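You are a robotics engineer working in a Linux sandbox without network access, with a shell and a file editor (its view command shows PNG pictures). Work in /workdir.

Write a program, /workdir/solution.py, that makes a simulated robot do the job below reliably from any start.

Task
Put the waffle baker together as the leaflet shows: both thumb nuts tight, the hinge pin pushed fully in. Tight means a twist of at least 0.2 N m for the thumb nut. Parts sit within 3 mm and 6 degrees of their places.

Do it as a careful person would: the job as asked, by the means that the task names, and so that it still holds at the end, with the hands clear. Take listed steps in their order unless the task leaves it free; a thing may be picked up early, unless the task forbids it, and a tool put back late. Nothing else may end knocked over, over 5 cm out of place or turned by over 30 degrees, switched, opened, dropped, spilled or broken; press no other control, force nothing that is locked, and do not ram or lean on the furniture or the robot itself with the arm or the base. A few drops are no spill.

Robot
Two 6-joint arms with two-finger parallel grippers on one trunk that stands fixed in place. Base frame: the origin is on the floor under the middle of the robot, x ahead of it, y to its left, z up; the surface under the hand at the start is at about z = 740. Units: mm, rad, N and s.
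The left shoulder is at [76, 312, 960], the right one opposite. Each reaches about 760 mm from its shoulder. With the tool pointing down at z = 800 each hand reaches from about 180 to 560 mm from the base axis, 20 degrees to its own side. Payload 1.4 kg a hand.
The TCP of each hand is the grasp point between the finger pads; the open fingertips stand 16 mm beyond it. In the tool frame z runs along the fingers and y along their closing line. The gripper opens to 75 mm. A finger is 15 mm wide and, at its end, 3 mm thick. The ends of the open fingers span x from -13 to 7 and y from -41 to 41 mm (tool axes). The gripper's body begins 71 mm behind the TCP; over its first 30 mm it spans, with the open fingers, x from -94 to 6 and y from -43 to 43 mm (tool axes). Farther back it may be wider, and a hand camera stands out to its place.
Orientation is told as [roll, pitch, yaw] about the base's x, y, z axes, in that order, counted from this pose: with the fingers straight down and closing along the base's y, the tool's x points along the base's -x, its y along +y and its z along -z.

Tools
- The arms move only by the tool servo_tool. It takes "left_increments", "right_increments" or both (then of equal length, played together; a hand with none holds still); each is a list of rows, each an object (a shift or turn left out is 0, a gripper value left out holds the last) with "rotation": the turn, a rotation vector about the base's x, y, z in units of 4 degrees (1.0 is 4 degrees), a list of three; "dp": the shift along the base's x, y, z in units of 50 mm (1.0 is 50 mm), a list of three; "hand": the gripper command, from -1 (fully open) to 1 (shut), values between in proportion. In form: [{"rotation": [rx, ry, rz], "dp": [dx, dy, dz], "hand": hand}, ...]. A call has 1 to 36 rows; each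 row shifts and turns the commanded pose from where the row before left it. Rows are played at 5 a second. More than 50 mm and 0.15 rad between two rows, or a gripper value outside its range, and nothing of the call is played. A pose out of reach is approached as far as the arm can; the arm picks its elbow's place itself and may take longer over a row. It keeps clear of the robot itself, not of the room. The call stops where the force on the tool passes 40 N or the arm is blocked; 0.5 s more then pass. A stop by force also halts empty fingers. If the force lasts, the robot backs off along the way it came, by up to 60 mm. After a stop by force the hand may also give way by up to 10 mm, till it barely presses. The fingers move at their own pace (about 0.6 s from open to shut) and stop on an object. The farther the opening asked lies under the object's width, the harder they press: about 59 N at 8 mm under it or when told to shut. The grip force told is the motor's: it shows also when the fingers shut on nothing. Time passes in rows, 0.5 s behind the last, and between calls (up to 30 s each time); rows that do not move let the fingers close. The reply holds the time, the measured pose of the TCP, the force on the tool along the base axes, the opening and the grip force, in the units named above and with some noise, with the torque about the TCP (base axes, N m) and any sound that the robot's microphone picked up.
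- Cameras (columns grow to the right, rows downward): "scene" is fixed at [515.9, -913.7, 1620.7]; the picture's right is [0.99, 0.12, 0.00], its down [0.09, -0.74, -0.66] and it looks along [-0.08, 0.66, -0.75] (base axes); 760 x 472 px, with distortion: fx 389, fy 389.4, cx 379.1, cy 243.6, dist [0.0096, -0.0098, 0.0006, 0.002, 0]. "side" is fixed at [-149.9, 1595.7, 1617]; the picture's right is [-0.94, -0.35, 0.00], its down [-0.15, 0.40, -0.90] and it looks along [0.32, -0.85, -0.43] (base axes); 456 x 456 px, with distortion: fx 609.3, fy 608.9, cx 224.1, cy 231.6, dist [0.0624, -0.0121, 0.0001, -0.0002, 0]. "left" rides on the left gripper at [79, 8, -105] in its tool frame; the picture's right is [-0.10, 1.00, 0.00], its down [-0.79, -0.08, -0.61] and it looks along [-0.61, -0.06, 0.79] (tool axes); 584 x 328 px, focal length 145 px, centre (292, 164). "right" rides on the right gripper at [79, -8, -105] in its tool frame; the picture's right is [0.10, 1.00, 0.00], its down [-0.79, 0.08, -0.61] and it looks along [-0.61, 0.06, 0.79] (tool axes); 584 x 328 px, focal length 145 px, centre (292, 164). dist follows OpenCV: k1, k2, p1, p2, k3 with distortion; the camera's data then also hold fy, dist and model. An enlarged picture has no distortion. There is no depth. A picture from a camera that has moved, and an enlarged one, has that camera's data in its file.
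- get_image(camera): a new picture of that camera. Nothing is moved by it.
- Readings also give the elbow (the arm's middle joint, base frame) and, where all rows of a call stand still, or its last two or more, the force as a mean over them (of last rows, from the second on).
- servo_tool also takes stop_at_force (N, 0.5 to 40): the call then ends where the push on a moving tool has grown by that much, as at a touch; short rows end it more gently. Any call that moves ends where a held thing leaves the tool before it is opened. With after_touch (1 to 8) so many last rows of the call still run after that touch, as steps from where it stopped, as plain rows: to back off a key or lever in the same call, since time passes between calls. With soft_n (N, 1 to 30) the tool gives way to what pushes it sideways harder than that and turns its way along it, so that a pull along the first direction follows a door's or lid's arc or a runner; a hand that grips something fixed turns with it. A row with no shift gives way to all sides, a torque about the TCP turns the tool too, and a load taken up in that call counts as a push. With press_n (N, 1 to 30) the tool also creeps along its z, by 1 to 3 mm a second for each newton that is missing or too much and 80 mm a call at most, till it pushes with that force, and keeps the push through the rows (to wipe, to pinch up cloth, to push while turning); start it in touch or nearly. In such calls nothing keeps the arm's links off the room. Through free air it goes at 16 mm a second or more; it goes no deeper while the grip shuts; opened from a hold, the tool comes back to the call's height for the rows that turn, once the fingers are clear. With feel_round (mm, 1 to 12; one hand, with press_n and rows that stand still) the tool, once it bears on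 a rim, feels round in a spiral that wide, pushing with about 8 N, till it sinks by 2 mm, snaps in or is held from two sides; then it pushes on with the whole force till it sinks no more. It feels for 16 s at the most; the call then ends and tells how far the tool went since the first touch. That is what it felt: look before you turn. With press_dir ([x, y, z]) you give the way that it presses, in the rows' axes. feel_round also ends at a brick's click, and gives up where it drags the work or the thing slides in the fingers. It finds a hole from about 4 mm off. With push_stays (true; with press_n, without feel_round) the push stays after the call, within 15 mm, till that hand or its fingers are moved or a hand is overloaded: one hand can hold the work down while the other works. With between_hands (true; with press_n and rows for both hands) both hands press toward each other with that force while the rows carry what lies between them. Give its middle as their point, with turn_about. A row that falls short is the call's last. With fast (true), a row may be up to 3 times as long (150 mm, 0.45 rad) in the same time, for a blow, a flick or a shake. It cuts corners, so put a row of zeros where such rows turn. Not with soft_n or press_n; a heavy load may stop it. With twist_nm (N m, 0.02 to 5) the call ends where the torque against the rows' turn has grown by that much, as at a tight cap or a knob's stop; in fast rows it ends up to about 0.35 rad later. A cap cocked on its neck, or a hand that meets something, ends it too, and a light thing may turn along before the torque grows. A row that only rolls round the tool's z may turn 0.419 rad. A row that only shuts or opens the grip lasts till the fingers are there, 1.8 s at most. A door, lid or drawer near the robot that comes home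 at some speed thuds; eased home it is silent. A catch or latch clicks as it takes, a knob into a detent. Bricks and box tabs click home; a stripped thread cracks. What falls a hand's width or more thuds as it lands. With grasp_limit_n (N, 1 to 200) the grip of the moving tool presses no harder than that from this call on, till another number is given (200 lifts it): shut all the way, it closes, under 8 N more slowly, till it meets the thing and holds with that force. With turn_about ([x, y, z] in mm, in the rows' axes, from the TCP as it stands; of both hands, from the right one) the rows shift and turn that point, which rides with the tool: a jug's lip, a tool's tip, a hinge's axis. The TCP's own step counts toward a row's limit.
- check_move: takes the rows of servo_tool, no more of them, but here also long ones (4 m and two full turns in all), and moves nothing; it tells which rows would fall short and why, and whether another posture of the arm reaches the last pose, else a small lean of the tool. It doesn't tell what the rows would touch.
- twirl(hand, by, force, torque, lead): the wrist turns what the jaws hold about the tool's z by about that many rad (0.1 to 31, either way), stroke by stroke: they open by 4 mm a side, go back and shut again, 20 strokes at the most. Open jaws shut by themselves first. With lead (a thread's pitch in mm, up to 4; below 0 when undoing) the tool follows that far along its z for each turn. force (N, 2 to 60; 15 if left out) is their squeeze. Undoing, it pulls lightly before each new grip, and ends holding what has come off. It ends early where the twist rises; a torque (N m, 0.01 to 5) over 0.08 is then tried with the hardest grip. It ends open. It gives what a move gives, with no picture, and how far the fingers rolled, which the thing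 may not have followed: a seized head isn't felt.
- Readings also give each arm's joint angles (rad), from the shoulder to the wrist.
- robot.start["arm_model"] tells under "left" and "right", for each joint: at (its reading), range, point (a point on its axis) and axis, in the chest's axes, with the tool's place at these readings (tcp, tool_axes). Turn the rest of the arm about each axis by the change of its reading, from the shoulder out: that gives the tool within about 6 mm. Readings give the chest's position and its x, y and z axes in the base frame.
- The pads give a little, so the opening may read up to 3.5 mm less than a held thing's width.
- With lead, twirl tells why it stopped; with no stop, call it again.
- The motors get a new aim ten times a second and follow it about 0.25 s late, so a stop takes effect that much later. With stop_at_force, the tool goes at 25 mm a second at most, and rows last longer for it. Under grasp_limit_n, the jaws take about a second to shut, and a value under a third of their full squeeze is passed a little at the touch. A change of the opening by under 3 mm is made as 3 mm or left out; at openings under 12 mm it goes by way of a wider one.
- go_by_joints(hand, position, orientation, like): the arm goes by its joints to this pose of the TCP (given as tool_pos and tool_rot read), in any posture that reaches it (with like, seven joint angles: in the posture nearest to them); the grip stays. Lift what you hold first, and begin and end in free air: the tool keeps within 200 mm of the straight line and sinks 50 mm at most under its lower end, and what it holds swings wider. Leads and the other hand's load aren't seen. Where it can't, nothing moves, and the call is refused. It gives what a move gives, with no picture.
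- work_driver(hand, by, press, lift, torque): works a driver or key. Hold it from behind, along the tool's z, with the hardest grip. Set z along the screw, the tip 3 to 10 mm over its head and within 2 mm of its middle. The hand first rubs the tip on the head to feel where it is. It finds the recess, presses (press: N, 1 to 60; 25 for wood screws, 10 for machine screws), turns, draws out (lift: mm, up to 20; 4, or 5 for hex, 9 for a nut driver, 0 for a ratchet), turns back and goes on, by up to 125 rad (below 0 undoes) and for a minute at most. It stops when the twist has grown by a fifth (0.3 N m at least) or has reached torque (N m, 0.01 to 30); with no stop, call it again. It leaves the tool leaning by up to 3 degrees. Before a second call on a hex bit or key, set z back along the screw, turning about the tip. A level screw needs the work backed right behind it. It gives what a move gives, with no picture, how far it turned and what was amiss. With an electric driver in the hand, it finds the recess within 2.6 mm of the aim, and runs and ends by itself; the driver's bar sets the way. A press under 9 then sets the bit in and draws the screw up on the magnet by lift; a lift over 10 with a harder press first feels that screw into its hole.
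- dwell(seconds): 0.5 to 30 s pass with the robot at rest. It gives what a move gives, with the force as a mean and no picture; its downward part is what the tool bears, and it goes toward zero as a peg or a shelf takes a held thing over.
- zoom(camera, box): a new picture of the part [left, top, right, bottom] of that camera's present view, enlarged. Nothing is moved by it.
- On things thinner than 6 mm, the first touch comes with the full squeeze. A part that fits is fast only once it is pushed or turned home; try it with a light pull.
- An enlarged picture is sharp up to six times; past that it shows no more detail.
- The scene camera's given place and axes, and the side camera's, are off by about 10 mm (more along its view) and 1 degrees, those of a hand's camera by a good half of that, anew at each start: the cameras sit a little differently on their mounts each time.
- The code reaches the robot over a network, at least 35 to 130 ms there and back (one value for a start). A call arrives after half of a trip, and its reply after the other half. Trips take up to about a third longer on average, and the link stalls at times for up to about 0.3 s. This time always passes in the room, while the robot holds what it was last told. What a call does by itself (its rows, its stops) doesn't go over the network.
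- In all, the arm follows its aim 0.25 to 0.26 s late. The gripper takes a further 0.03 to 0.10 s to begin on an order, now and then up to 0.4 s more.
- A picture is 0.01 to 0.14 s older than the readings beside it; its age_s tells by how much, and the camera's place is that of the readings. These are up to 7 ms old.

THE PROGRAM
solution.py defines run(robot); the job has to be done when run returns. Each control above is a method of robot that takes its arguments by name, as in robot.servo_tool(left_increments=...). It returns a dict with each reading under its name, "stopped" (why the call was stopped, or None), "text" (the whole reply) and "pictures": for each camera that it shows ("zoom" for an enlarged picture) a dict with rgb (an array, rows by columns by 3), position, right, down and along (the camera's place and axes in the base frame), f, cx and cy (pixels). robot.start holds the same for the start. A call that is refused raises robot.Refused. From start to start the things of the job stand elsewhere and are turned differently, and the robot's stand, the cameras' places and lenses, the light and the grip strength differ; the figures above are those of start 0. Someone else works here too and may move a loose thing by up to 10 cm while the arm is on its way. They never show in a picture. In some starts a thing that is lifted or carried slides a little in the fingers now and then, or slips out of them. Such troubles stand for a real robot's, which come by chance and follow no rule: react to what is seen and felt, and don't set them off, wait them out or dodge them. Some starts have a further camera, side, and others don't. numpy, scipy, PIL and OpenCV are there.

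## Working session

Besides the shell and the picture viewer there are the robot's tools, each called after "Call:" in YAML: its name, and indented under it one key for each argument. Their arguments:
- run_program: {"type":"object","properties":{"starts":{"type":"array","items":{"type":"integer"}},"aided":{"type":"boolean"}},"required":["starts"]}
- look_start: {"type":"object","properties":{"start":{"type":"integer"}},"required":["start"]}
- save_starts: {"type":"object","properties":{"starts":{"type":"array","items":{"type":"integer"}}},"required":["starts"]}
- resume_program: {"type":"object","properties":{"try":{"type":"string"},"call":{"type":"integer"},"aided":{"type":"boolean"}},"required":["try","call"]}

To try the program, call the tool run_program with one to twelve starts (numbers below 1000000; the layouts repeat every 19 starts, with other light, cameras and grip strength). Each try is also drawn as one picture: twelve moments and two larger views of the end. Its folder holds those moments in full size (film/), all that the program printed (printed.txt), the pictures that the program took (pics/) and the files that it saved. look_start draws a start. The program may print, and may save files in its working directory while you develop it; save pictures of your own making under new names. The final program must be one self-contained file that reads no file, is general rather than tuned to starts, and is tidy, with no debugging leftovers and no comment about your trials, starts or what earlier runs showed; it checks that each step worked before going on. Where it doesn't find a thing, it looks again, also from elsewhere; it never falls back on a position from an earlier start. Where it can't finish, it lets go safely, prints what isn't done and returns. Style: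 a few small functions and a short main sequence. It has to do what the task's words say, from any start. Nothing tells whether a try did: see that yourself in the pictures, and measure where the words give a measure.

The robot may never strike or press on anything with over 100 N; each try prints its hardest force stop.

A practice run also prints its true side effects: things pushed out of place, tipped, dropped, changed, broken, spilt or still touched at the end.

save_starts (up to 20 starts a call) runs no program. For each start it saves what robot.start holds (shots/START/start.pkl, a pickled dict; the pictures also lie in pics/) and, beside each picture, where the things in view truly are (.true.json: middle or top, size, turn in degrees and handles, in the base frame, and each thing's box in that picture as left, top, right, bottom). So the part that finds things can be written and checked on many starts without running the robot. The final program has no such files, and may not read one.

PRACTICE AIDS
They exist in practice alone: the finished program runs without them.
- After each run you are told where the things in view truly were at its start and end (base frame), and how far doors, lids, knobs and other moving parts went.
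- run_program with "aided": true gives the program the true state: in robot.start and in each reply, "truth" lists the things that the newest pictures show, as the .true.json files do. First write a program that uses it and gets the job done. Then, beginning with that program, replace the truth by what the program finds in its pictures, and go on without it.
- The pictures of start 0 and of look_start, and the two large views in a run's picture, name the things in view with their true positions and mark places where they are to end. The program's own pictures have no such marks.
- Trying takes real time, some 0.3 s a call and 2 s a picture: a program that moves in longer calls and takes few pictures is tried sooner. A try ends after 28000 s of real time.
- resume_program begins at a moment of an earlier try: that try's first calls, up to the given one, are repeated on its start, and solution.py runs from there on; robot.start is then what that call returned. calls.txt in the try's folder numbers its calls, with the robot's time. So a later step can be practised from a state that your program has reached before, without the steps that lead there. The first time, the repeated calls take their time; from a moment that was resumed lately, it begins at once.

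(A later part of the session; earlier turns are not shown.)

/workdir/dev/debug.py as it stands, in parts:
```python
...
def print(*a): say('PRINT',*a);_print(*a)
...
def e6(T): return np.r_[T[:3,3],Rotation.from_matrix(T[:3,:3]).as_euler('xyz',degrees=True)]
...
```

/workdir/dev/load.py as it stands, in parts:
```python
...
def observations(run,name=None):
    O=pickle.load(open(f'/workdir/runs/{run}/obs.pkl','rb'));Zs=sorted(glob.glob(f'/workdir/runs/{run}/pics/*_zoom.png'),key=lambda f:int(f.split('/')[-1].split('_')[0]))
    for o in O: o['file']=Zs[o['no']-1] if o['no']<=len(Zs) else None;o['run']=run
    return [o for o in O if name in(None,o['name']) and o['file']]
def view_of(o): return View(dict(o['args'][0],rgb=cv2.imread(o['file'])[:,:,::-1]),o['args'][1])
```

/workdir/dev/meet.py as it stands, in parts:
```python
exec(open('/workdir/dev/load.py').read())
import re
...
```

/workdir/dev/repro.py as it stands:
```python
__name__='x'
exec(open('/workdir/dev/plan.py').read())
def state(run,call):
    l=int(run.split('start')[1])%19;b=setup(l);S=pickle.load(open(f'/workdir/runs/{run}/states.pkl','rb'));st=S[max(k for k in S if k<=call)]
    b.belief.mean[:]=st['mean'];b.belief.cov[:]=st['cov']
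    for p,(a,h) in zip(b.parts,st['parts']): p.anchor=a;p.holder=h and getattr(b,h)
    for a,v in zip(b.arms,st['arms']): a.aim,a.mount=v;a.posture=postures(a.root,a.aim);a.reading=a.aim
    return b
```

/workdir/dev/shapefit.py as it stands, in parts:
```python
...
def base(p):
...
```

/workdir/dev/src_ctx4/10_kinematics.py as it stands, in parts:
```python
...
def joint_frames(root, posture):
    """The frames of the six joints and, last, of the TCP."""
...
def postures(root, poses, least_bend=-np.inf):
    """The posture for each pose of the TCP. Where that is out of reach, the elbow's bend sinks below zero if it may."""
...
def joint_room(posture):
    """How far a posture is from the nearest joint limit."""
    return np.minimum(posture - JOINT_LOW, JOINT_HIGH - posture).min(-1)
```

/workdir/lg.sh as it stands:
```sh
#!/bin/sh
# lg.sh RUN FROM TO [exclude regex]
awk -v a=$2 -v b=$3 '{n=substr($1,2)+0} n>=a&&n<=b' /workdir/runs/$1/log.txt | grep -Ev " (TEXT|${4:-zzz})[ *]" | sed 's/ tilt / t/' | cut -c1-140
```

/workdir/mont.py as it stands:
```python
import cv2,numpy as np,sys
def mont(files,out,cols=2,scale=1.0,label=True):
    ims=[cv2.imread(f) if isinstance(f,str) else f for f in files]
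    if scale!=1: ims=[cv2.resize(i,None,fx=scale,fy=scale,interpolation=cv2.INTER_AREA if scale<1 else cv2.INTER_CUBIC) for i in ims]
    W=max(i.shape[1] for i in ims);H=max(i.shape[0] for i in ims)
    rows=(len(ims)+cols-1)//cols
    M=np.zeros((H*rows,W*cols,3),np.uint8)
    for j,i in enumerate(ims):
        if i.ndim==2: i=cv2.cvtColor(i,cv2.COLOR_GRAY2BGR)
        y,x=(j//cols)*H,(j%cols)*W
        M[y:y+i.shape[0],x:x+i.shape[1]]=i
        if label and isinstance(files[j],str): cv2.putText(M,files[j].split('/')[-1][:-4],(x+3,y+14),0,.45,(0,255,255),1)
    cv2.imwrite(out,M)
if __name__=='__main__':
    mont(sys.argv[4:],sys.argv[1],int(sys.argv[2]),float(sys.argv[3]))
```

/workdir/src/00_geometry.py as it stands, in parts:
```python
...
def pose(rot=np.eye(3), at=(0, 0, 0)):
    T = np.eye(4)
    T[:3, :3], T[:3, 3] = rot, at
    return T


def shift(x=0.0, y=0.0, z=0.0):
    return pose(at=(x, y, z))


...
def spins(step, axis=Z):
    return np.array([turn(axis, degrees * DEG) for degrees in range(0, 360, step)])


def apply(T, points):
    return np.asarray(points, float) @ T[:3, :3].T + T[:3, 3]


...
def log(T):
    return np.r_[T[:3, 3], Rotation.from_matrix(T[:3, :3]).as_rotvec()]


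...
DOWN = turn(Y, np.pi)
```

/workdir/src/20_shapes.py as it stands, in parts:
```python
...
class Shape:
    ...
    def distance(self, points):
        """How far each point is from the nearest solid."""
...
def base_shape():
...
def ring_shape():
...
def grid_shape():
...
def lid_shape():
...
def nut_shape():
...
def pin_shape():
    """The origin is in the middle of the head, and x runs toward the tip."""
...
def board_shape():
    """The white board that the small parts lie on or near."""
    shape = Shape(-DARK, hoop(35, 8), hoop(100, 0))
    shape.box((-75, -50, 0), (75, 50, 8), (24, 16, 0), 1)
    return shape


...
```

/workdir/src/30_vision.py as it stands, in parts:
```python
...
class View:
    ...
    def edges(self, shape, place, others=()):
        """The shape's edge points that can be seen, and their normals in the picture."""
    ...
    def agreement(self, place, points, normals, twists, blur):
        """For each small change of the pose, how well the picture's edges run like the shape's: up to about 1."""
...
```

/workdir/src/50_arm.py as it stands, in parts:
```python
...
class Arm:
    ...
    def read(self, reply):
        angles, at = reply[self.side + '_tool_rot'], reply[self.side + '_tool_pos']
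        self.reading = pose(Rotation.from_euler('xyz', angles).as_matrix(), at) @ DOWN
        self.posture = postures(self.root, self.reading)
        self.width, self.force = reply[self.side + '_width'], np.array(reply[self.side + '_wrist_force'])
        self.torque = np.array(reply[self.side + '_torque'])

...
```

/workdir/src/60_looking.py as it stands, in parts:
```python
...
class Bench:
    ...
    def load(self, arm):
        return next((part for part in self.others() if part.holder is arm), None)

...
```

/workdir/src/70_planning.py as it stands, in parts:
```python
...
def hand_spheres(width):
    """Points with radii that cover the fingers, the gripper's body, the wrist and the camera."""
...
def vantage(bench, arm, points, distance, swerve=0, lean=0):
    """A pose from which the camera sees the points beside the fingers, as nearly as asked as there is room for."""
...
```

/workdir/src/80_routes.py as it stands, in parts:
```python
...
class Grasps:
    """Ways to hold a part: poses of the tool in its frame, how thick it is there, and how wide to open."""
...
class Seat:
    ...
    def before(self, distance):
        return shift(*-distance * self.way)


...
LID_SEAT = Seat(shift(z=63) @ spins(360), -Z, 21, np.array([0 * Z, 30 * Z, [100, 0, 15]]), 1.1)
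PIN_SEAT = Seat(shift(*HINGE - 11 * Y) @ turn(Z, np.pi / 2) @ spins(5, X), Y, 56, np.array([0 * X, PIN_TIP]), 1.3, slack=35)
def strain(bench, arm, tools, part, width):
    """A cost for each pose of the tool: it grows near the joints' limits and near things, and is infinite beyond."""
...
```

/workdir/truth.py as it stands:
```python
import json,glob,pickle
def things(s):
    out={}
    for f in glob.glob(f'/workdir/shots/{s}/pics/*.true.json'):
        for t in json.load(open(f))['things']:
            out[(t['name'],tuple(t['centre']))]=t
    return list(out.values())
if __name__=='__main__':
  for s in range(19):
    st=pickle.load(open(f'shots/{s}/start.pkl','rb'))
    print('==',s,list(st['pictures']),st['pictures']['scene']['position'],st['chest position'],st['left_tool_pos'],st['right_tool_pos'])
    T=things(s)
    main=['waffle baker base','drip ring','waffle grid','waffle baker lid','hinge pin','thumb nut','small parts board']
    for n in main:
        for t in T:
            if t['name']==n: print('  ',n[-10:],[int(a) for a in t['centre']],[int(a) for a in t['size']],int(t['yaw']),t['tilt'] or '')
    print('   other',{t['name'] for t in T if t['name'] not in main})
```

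```bash
cd /workdir && grep -E '^ *(480|481|482|483) ' runs/030_start44/calls.txt | cut -c1-200; cat > /tmp/t.py <<'E'
exec(open('/workdir/dev/repro.py').read())
for run,c in (('030_start44',480),('030_start47',440),('030_start36',497)):
  b=state(run,c);arm=b.right;seat=PIN_SEAT
  points = np.concatenate([apply(b.base.pose @ seat.before(out) @ seat.goals[0], seat.marks) for out in (0, seat.depth + 5)])
  T=vantage(b, arm.other, points, 290, lean=35)
  print(e6(b.left.pose@DOWN),e6(T@DOWN),e6(arm.pose@DOWN),(T@arm.other.mount)[:3,3],points.mean(0))
  print([F[:3,3] for F in joint_frames(arm.root,arm.posture)][2:], postures(b.left.root,T)*57)
E
python3 /tmp/t.py
```

```text
480 888.6 s zoom
481 895.1 s servo_tool
482 901.3 s servo_tool
483 907.2 s servo_tool
[301, 428, 1002, 0, -12, 28] [429, -136, 966, 0, -55, 3] [615, -207, 835, -27, -23, 98] [ 298. -135.  962.] [ 624. -127.  818.]
[array([ 270., -271., 1141.]), array([ 505., -239., 1056.]), array([ 544., -234.,  994.]), array([ 544., -234.,  994.]), array([ 627., -206.,  845.])] [-59.  49.  34.  49.  46.  48.]
[299, 428, 1005, 0, -11, 28] [443, -138, 998, 0, -45, -23] [575, -282, 833, -16, -15, 79] [ 328.  -80. 1016.] [ 597. -204.  818.]
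[array([ 266., -287., 1147.]), array([ 506., -273., 1072.]), array([ 535., -271., 1004.]), array([ 535., -271., 1004.]), array([ 588., -280.,  840.])] [-53.  47.  29.  49.  21.  22.]
[297, 430, 1005, 0, -10, 27] [564, 16, 973, 0, -40, -29] [629, -115, 830, -45, -27, 103] [ 457.   85. 1003.] [653. -35. 818.]
[array([ 260., -232., 1142.]), array([ 461., -164., 1005.]), array([ 515., -145.,  958.]), array([ 515., -145.,  958.]), array([ 629., -106.,  835.])] [-29.  45.  35.  45.   0.  -0.]
```

```bash
cd /workdir && python3 - <<'E'
import glob,re
for f in sorted(glob.glob('runs/027*/log.txt')+glob.glob('runs/030*/log.txt')):
    L=[l.split() for l in open(f)];s='';H=[]
    for w in L:
        if len(w)>3 and w[1]=='ROUTE': side=w[3][0]
        if len(w)>4 and w[3].endswith('*'): H.append((w[3][0],'own' if w[2]==side else 'obs',w[4]=='WIDE',float([x for x in w if re.match(r'q-?\d',x)][0][1:])))
    for i,h in enumerate(H):
        if h[2] and h[1]=='obs': s+=f' {h[0]}[{H[i-1][3]:.2f}{"W"*H[i-1][2]} {h[3]:.2f} '+' '.join(f'{x[3]:.2f}{"W"*x[2]}' for x in H[i+1:i+3])+']'
    if s: print(f[5:16],s.replace('0.','.'))
E
./lg.sh 030_start44 725 748 'board|grid|ring|fingers|nut|lid|base' | cut -c1-130
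```

```text
c726 o283 r pin* q0.46 n68 inn [-0.5 0 0.3 0 0.1 0.1] at [98 -99.5 78.5 -20 -0.6 90.5] err [-8.5 7.6 -1.2] t19
c727 o284 l pin* WIDE q0.43 n37 inn [6.9 -1.3 -2.7 0 7.8 -6.5] at [100.5 -92.8 76.2 -20.3 4.5 81.7] err [-1.4 13.6 -6] t19
c727 INS 6 d 55.31 miss 14.87 pressed 0.51 [-2.7 -1.1 -0.5]
c729 o285 r pin* WIDE q0.37 n69 inn [-7.7 0.7 2.5 0 -7.9 6.7] at [94.6 -100.7 77.3 -19.8 -3.3 96.5] err [-9 7.6 -1] t20
c730 o286 l pin* q0.32 n64 inn [-0.9 -0.7 -1.3 0 -0.5 0.1] at [94.6 -101 77.3 -19.8 -3.5 96.7] err [-9.1 7.3 -1] t20
c730 INS 7 d 63.41 miss 10.87 pressed 1.08 [7.2 1.6 -0.3]
c732 o287 r pin* q0.43 n68 inn [-0.7 -0.2 0.3 0 0.3 -0.1] at [97.9 -100.9 80.5 -20.2 -1.4 91.9] err [-9.4 8.3 -1.8] t20
c733 o288 l pin* WIDE q0.33 n47 inn [-0.1 -1.5 -0.6 0 11.3 -8.7] at [100.1 -101.3 80 -20.7 6.1 79.7] err [-1.5 6.8 -6] t20
c733 INS 8 d 64.15 miss 15.74 pressed 0.55 [-4 -1.3 -0.2]
c735 o289 r pin* WIDE q0.40 n60 inn [0.5 1.9 0.6 0.5 -17.3 8.7] at [94.9 -100.8 77.4 -20.5 -10.8 100.8] err [-9.7 6.9 1.7] t20
c736 o290 l pin* WIDE q0.40 n87 inn [0.6 1.4 1.8 0 4.7 0.4] at [94.3 -101.4 77.7 -20.3 -6.2 99.5] err [-9.9 6.8 -0.2] t20
c736 INS 9 d 64.15 miss 15.44 pressed 1.12 [7.1 1.3 -0.8]
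c738 o291 r pin* WIDE q0.45 n67 inn [-1.1 -0.6 0.8 0 2.1 -0.5] at [98 -102.8 79.6 -20.3 -0.4 92.1] err [-8.6 7.5 -1.2] t20
c739 o292 l pin* WIDE q0.34 n49 inn [1.2 -2.4 -3.3 0 4.9 -4.3] at [100.1 -100.9 78.2 -20.3 2.7 86.3] err [-3.7 9.1 -5.1] t20
c739 INS 10 d 63.13 miss 7.86 pressed 1.15 [-8 -2.2 -0.1]
c741 o293 r pin* WIDE q0.43 n69 inn [-2.3 1.2 2.3 0 -6.6 4.7] at [94.5 -101.7 77.7 -20 -3.6 95.4] err [-8.7 5.7 0.5] t20
c742 o294 l pin* WIDE q0.37 n52 inn [-7.8 -11.8 -19.2 -0.1 28.7 -19] at [105.8 -96.3 68 -23.5 16.6 66.8] err [15.7 6.3 -19.1] t20
c742 INS 11 d 62.43 miss 44.94 pressed 1.46 [8.1 1.2 -2.1]
c744 o295 r pin* q0.16 n74 inn [1.2 -2 -2.7 0 -1.2 0.7] at [101 -98.7 76 -20.7 5.2 82.7] err [14 15.7 -18.6] t27
c745 o296 l pin* q0.13 n119 inn [-7.3 4 7.6 0.1 0 -0.6] at [101 -98.7 76 -20.7 5.2 82.7] err [14 15.7 -18.6] t27
c746 o297 r pin* q0.15 n71 inn [0.9 -2.4 -2.6 -0.1 -2.5 2.2] at [101 -98.9 76.1 -20.6 5.2 82.7] err [13.9 15.6 -18.5] t27
c747 o298 l pin* q0.17 n112 inn [-14.3 2.2 4.5 0.3 1.1 -1.9] at [101 -98.9 76.1 -20.6 5.2 82.7] err [13.9 15.6 -18.5] t27
c748 PRINT Mishap: the pin has not gone in.Traceback (most recent call last):
  File "<stdin>", line 6, in <module>
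NameError: name 'side' is not defined. Did you mean: 'slice'?
```

```bash
cd /workdir && cat > dev/wide.py <<'E'
import glob,re,sys
for f in sorted(sum((glob.glob(f'runs/{r}*/log.txt') for r in sys.argv[1:]),[])):
    L=[l.split() for l in open(f)];s='';H=[];side=''
    for w in L:
        if len(w)>3 and w[1]=='ROUTE': side=w[3][0]
        if len(w)>4 and w[3].endswith('*') and side: H.append((w[3][0],'own' if w[2]==side else 'obs',w[4]=='WIDE',float([x for x in w if re.match(r'q-?\d',x)][0][1:])))
    for i,h in enumerate(H):
        if h[2] and h[1]=='obs' and len(s)<170: s+=f' {h[0]}[{H[i-1][3]:.2f}{"W"*H[i-1][2]} {h[3]:.2f} '+' '.join(f'{x[3]:.2f}{"W"*x[2]}' for x in H[i+1:i+3])+']'
    if s: print(f[5:16],s.replace('0.','.'))
E
python3 dev/wide.py 027 030;  python3 mont.py v/a.png 2 1 runs/030_start44/o28{3,4,6,8}.jpg
```

```text
027_start22  l[.44 .36 .43 .35] p[.51 .38 .50W .50W] p[.50W .50 .52W .46]
027_start24  p[.45 .36 .25 .00]
027_start26  g[.42 .32 .05 .50W] g[.05 .50 .06 .51W] g[.06 .51 .07 .51W] g[.07 .51 .07 .50]
027_start27  r[.53 .51 .52W .42] g[.50 .48 .44 .47]
027_start32  n[.50W .33 .48W .36W] n[.48W .36 .42 .43] l[.53 .39 .50 .39] l[.51 .39 .44 .38] p[.53 .43 .36W .35] p[.35 .49 .41W .43]
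030_start29  l[.43 .42 .38 .38] p[.47 .45 .43W .34] p[.46 .46 .42W .32] p[.44 .47 .45W .41] p[.44 .35 .40W .35W] p[.40W .35 .33 .35] p[.48 .40 .44W .34] p[.44 .39 .39W .26]
030_start30  p[.39 .68 .08 .33W] p[.08 .33 .11 .23] p[.04 .34 .36 .41] p[.41 .52 .36 .39]
030_start33  n[.54 .36 .55 .43]
030_start34  g[.57 .47 .58W .44]
030_start36  p[.41 .40 .37 .47] p[.38 .44 .36W .48]
030_start38  g[.54 .53 .51W .53] n[.57 .40 .53 .42] p[.42 .38 .17 .15] p[.40 .45 .39W .30] p[.37 .44 .40W .44]
030_start44  l[.46 .43 .37 .38] l[.45 .39 .40 .39] p[.42 .35 .45W .34] p[.44 .45 .35W .33] p[.46 .43 .37W .32] p[.43 .33 .40W .40W] p[.40W .40 .45W .34W] p[.45W .34 .43W .37W]
030_start47  n[.56 .35 .57 .36] p[.52 .36 .51W .49] p[.53 .55 .46 .58] p[.48 .32 .45 .33]
```

View /workdir/v/a.png

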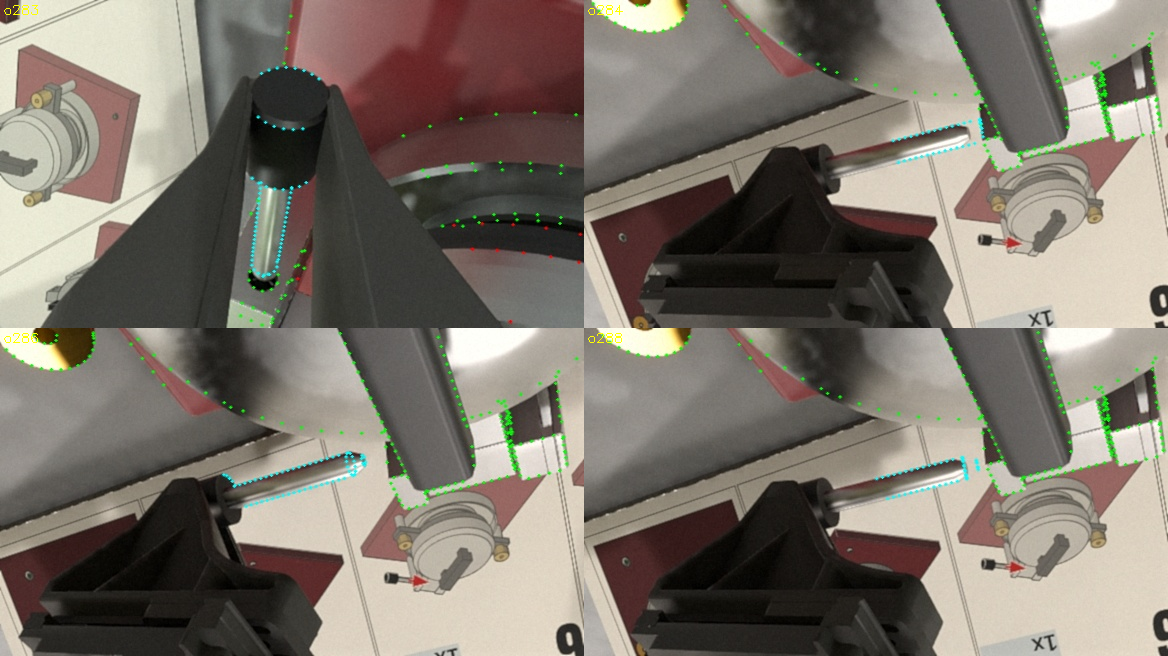

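```bash
cd /workdir && cat > /tmp/t.py <<'E'
exec(open('/workdir/dev/repro.py').read())
np.set_printoptions(precision=2)
b=state('030_start34',403);p=b.lid;seat=LID_SEAT
print(e6(b.base.pose),e6(p.pose),[a.errors*57 for a in b.arms])
G=Grasps(shift(6, 0, 54) @ spins(360), range(30, 71, 5), 10, 18.5, 40)
for a in b.arms:
  for nm,P in (('seat',b.base.pose@seat.goals[0]),('above',b.base.pose@seat.before(36)@seat.goals[0]),('here',p.pose),('lift',shift(z=50)@p.pose)):
    T=P@G.tools;print(a.side,nm,joint_room(postures(a.root,T)-a.errors),strain(b,a,T,p,22))
for t in G.tools: print(e6(t),p.shape.distance(apply(t,hand_spheres(22)[:,:3]))[hand_spheres(22)[:,3]==0].min(), (p.shape.distance(apply(t,hand_spheres(22)[:,:3]))-hand_spheres(22)[:,3])[hand_spheres(22)[:,3]>0].min(),(apply(t,hand_spheres(22)[:,:3])[:,2]-hand_spheres(22)[:,3]).min())
E
python3 /tmp/t.py; ./lg.sh 030_start50 514 527 'board|grid|ring|fingers|nut|lid|base' | cut -c1-130; ./lg.sh 030_start50 0 87 | grep pin;./lg.sh 030_start35 118 128 'base'; ./lg.sh 030_start34 392 403 'base|grid|ring'
```

```text
[618, -23, 740, 0, 0, 4] [559, -265, 740, 0, 0, -3] [array([ 0.44, -0.05, -0.07, -1.97, -0.74, -0.03]), array([ 0.22, -0.1 , -0.01, -2.42, -0.58, -0.38])]
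left seat [-0.78 -0.63 -0.49 -0.35  0.09  0.33  0.49  0.61  0.7 ] [ inf  inf  inf  inf 1.01 0.1  0.07 0.06 0.04]
left above [-0.86 -0.71 -0.56 -0.42 -0.14  0.23  0.42  0.56  0.67] [ inf  inf  inf  inf  inf 0.3  0.08 0.06 0.05]
left here [-1.79 -1.64 -1.51 -1.38 -1.25 -1.14 -1.03 -0.94 -0.87] [inf inf inf inf inf inf inf inf inf]
left lift [-1.87 -1.72 -1.57 -1.43 -1.3  -1.18 -1.06 -0.96 -0.87] [inf inf inf inf inf inf inf inf inf]
right seat [-0.54 -0.38  0.08  0.36  0.55  0.69  0.81  0.91  0.98] [ inf  inf 1.29 0.09 0.06 0.04 0.03 0.01 0.  ]
right above [-0.62 -0.46 -0.3   0.24  0.46  0.63  0.76  0.87  0.95] [ inf  inf  inf 0.27 0.08 0.05 0.03 0.02 0.01]
right here [1.03 1.16 1.13 1.03 0.93 0.86 0.79 0.68 0.51] [0.   0.   0.   0.   0.01 0.02 0.03 0.05  inf]
right lift [0.96 1.09 1.19 1.08 0.97 0.89 0.81 0.74 0.68] [0.01 0.   0.   0.   0.   0.02 0.03 0.04 0.05]
[1, 0, 61, 180, 30, 180] 1.9999999999999982 60.87241335952166 44.0
[1, 0, 61, 180, 35, 180] 1.9999999999999982 57.137439707502594 44.0
[1, 0, 61, 180, 40, 180] 1.9999999999999982 53.249497717225466 44.0
[1, 0, 60, 180, 45, 180] 1.9999999999999982 49.2412900561198 44.0
[1, 0, 60, 180, 50, 180] 1.9999999999999982 45.198746240052685 42.79836458598595
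[2, 0, 59, 180, 55, 180] 1.9999999999999982 40.94166644774157 29.36077401092973
[3, 0, 58, 180, 60, 180] 1.9999999999999982 36.79808497372668 15.85194229346046
[4, 0, 57, 180, 65, 180] 1.9999999999999964 32.225247826349545 2.374679799803676
[7, 0, 56, 180, 70, 180] 1.9999999999999982 27.297932011065775 -10.968443364670307
c514 DONE lid
c514 ROUTE pin left [-0.5 7.2 12.5 31.6 17.2 -169.7]
c517 o223 l pin WIDE q0.43 n120 inn [-0.3 5.6 4.7 0.3 1.2 -8.5] at [8.3 555.2 19 -1.7 13.3 108] err [-1.7 6.8 3.7] t25
c521 o224 l pin q0.32 n104 inn [-1.4 -1.4 0.5 -0.2 1 0.7] at [8.8 555.2 19.3 -1.7 13.8 108.3] err [-1.4 6.6 3.7] t25
c525 DOWN [1 0.4 -0.9 0.1 0.1 -0.2] [0.3 -1.1 0.7]
c526 GRIP 0.00 [1.2 0.4 -0.9 0.1 0.1 -0.2] [-0.9 -0.4 2]
c39 o18 l pin q0.42 n116 inn [-1.3 0.4 1.4 0 15.4 -1.5] at [23 556.8 10.6 -0.4 20.8 107.6] err [11.5 5.7 -7.4] t25
c45 o21 l pin q0.51 n116 inn [-2.4 1.2 3.8 0 18.9 -7] at [15.3 559.8 12.5 -2 24.1 103.8] err [8.4 7.2 -7.4] t25
c53 o25 l pin q0.45 n124 inn [-3 -1.6 6.2 0 15.7 -3.3] at [18.8 557.7 14.4 -0.8 21 107.8] err [9.1 5.3 -4.1] t25
c70 o33 r pin q0.20 n59 inn [4.4 -5.2 0.4 0 -0.1 -7] at [56.8 -120.1 9.6 0 5.4 -177] err [-35.9 -695.5 -1] t25
c85 o40 l pin q0.30 n108 inn [0.1 -3.5 -3.1 0 6.1 -3.1] at [22.3 559.8 7.7 -0.5 11.5 119.9] err [5.4 8.8 -5.7] t25
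c87 o41 l pin q0.33 n124 inn [-0.2 9 7.7 0 6.8 -0.2] at [15.3 556.6 15.8 -0.1 12.2 116.8] err [-0.2 6.7 2] t25
c87 FOUND ['base', 'board', 'ring', 'grid', 'lid', 'pin', 'nut', 'nut']
c119 o52 r grid* q0.64 n379 inn [-1 0.2 -0.1 -0.2 -0.1 -0.1] at [-24.1 -572.1 18.1 0.8 0.8 26.5] err [-2.9 -0.4 2.2] t1
c119 HELD 3.40 [-0.1 0.3 1.1 -0.1 0 0.3]
c119 STAGE [270 -70 740 0 0 90]
c122 o53 r grid* WIDE q0.61 n382 inn [-1 0.1 -1.5 -0.1 4 0.2] at [-310.7 -165.3 25.7 -0.1 4.4 89.5] err [-4 4.5 1.6] t5
c125 STOP stopped in row 4 (right hand): the force on the tool changed by as much as was asked; the commanded pose now lies on the row's lin
c126 STOP stopped in row 2 (right hand): the force on the tool passed its limit at 40 N (the readings are from after the stop); the commande
c128 o54 r grid q0.62 n475 inn [0.2 -0.9 1 0.4 -0.6 0] at [-310.1 -165.3 0 0.1 -0.1 89.7] err [-2.4 2.8 0] t0
c128 ROUTE grid left [22 0 27.4 0 -30 180]
c393 TURN 18 0.63 False -111.61 24.50 [12 40 12]
c395 STOP stopped in row 8 (right hand): the torque grew by the amount asked; the commanded pose is now the measured one
c395 TURN 19 0.32 True -49.17 24.80 [1 17 -14]
c396 o168 r nut q0.50 n49 inn [0.1 0.1 -0.7 0.2 -0.2 0] at [-0.5 -100.3 60.2 -0.1 0 7.9] err [12.7 1.7 1.1] t0
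c396 o168 r nut q0.00 n0 inn [0 0 0 0 0 0] at [-0.1 100.5 60.3 0.6 0.8 -40.3] err [11.8 1.9 0.9] t0
c398 STOP stopped in row 3 (right hand): the torque grew by the amount asked; the commanded pose is now the measured one
c398 TURN 20 0.05 True -8.02 24.10 [1 -31 -29]
c399 o169 r nut q0.46 n47 inn [-0.1 -0.3 -0.1 0.2 0 0] at [-0.5 -100.3 60.1 0 0 7.9] err [12.6 1.6 0.9] t0
c399 o169 r nut q0.00 n12 inn [0 0 0 0 0 0] at [-0.1 100.5 60.3 0.6 0.8 -40.3] err [11.7 1.8 0.9] t0
c401 STOP stopped in row 7 (right hand): the held thing left the tool; the commanded pose is now the measured one
c401 TURN 21 -0.12 True -40.16 0.00 [1 -3 1]
c403 DONE right thumb nut
c403 PRINT Mishap: the lid is out of reach.
```

```bash
cd /workdir && ls runs/030_start50/pics | awk -F_ '$1>=520 && $1<=529' | tr '\n' ' '; python3 mont.py v/a.png 2 1 runs/030_start50/o22{3,4}.jpg runs/030_start50/o0{21,22}.jpg
```

```text
520_zoom.json 520_zoom.png 523_zoom.json 523_zoom.png 525_zoom.json 525_zoom.png 526_zoom.json 526_zoom.png 527_zoom.json 527_zoom.png 528_zoom.json 528_zoom.png 
```

View /workdir/v/a.png

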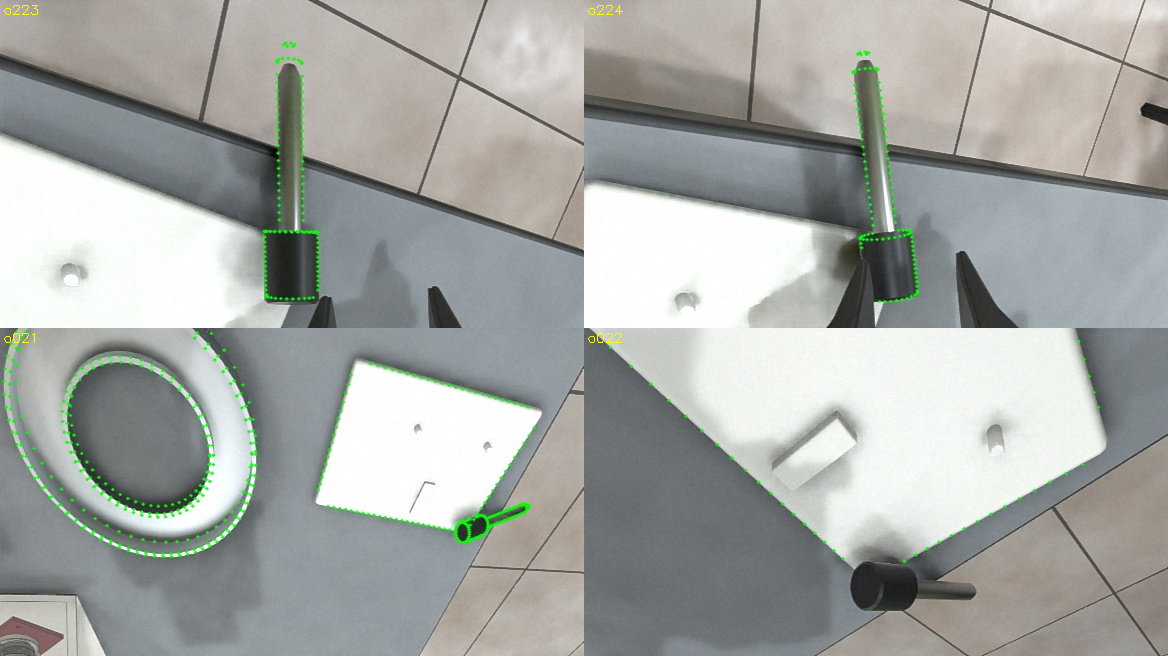

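```bash
cd /workdir && cat > dev/qvar.py <<'E'
exec(open('/workdir/dev/load.py').read())
import os
SH=dict(base=base_shape(),ring=ring_shape(),grid=grid_shape(),lid=lid_shape(),nut=nut_shape(),pin=pin_shape(),board=board_shape())
def variant(v,a,b):
    du, dv = (cv2.Sobel(v.light, -1, *order, scale=1 / 8) for order in ((1, 0), (0, 1)))
    strength = (du * du + dv * dv).mean(2);nearby = cv2.dilate(strength, np.ones((5, 5), np.uint8))
    T=np.dstack([(du * du - dv * dv).mean(2), (2 * du * dv).mean(2)])*(v.depths>0)[...,None]
    v.directions={0:(T*(a/(nearby+(4*v.grain)**2)+b/(nearby+0.1**2))[...,None]).astype(np.float32)}
rng=np.random.default_rng(0);R={}
for d in sorted(glob.glob('runs/030*')+glob.glob('runs/027*')):
    O=[o for o in observations(os.path.basename(d)) if o['name'] in SH and o['q']>.27]
    for i in rng.permutation(len(O))[:60]:
        o=O[i];v=view_of(o);oth=[(SH[n],w) for n,w in o['oth']];P,n=v.edges(SH[o['name']],o['T'],oth);r=[]
        if len(P)<12: continue
        for ab in ((1,0),(.65,.55),(.75,.5)):
            variant(v,*ab);r.append(v.agreement(o['T'],P,n,np.zeros((1,6)),0)[0])
        R.setdefault(o['name'],[]).append(np.array(r)/r[0])
for k,r in R.items(): print(k,len(r),np.percentile(r,[1,10,50,90],axis=0).T[1:])
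E
python3 dev/qvar.py
```

```text
grid 259 [[1.01 1.07 1.12 1.16]
 [1.07 1.13 1.17 1.2 ]]
nut 267 [[1.03 1.07 1.11 1.15]
 [1.09 1.12 1.16 1.19]]
ring 288 [[0.99 1.03 1.09 1.14]
 [1.06 1.09 1.14 1.19]]
base 361 [[0.95 1.03 1.08 1.12]
 [1.02 1.09 1.13 1.17]]
lid 134 [[0.98 1.01 1.08 1.12]
 [1.04 1.07 1.13 1.16]]
pin 90 [[0.95 0.99 1.08 1.13]
 [1.01 1.05 1.13 1.18]]
board 41 [[0.99 1.07 1.09 1.11]
 [1.05 1.1  1.12 1.15]]
```

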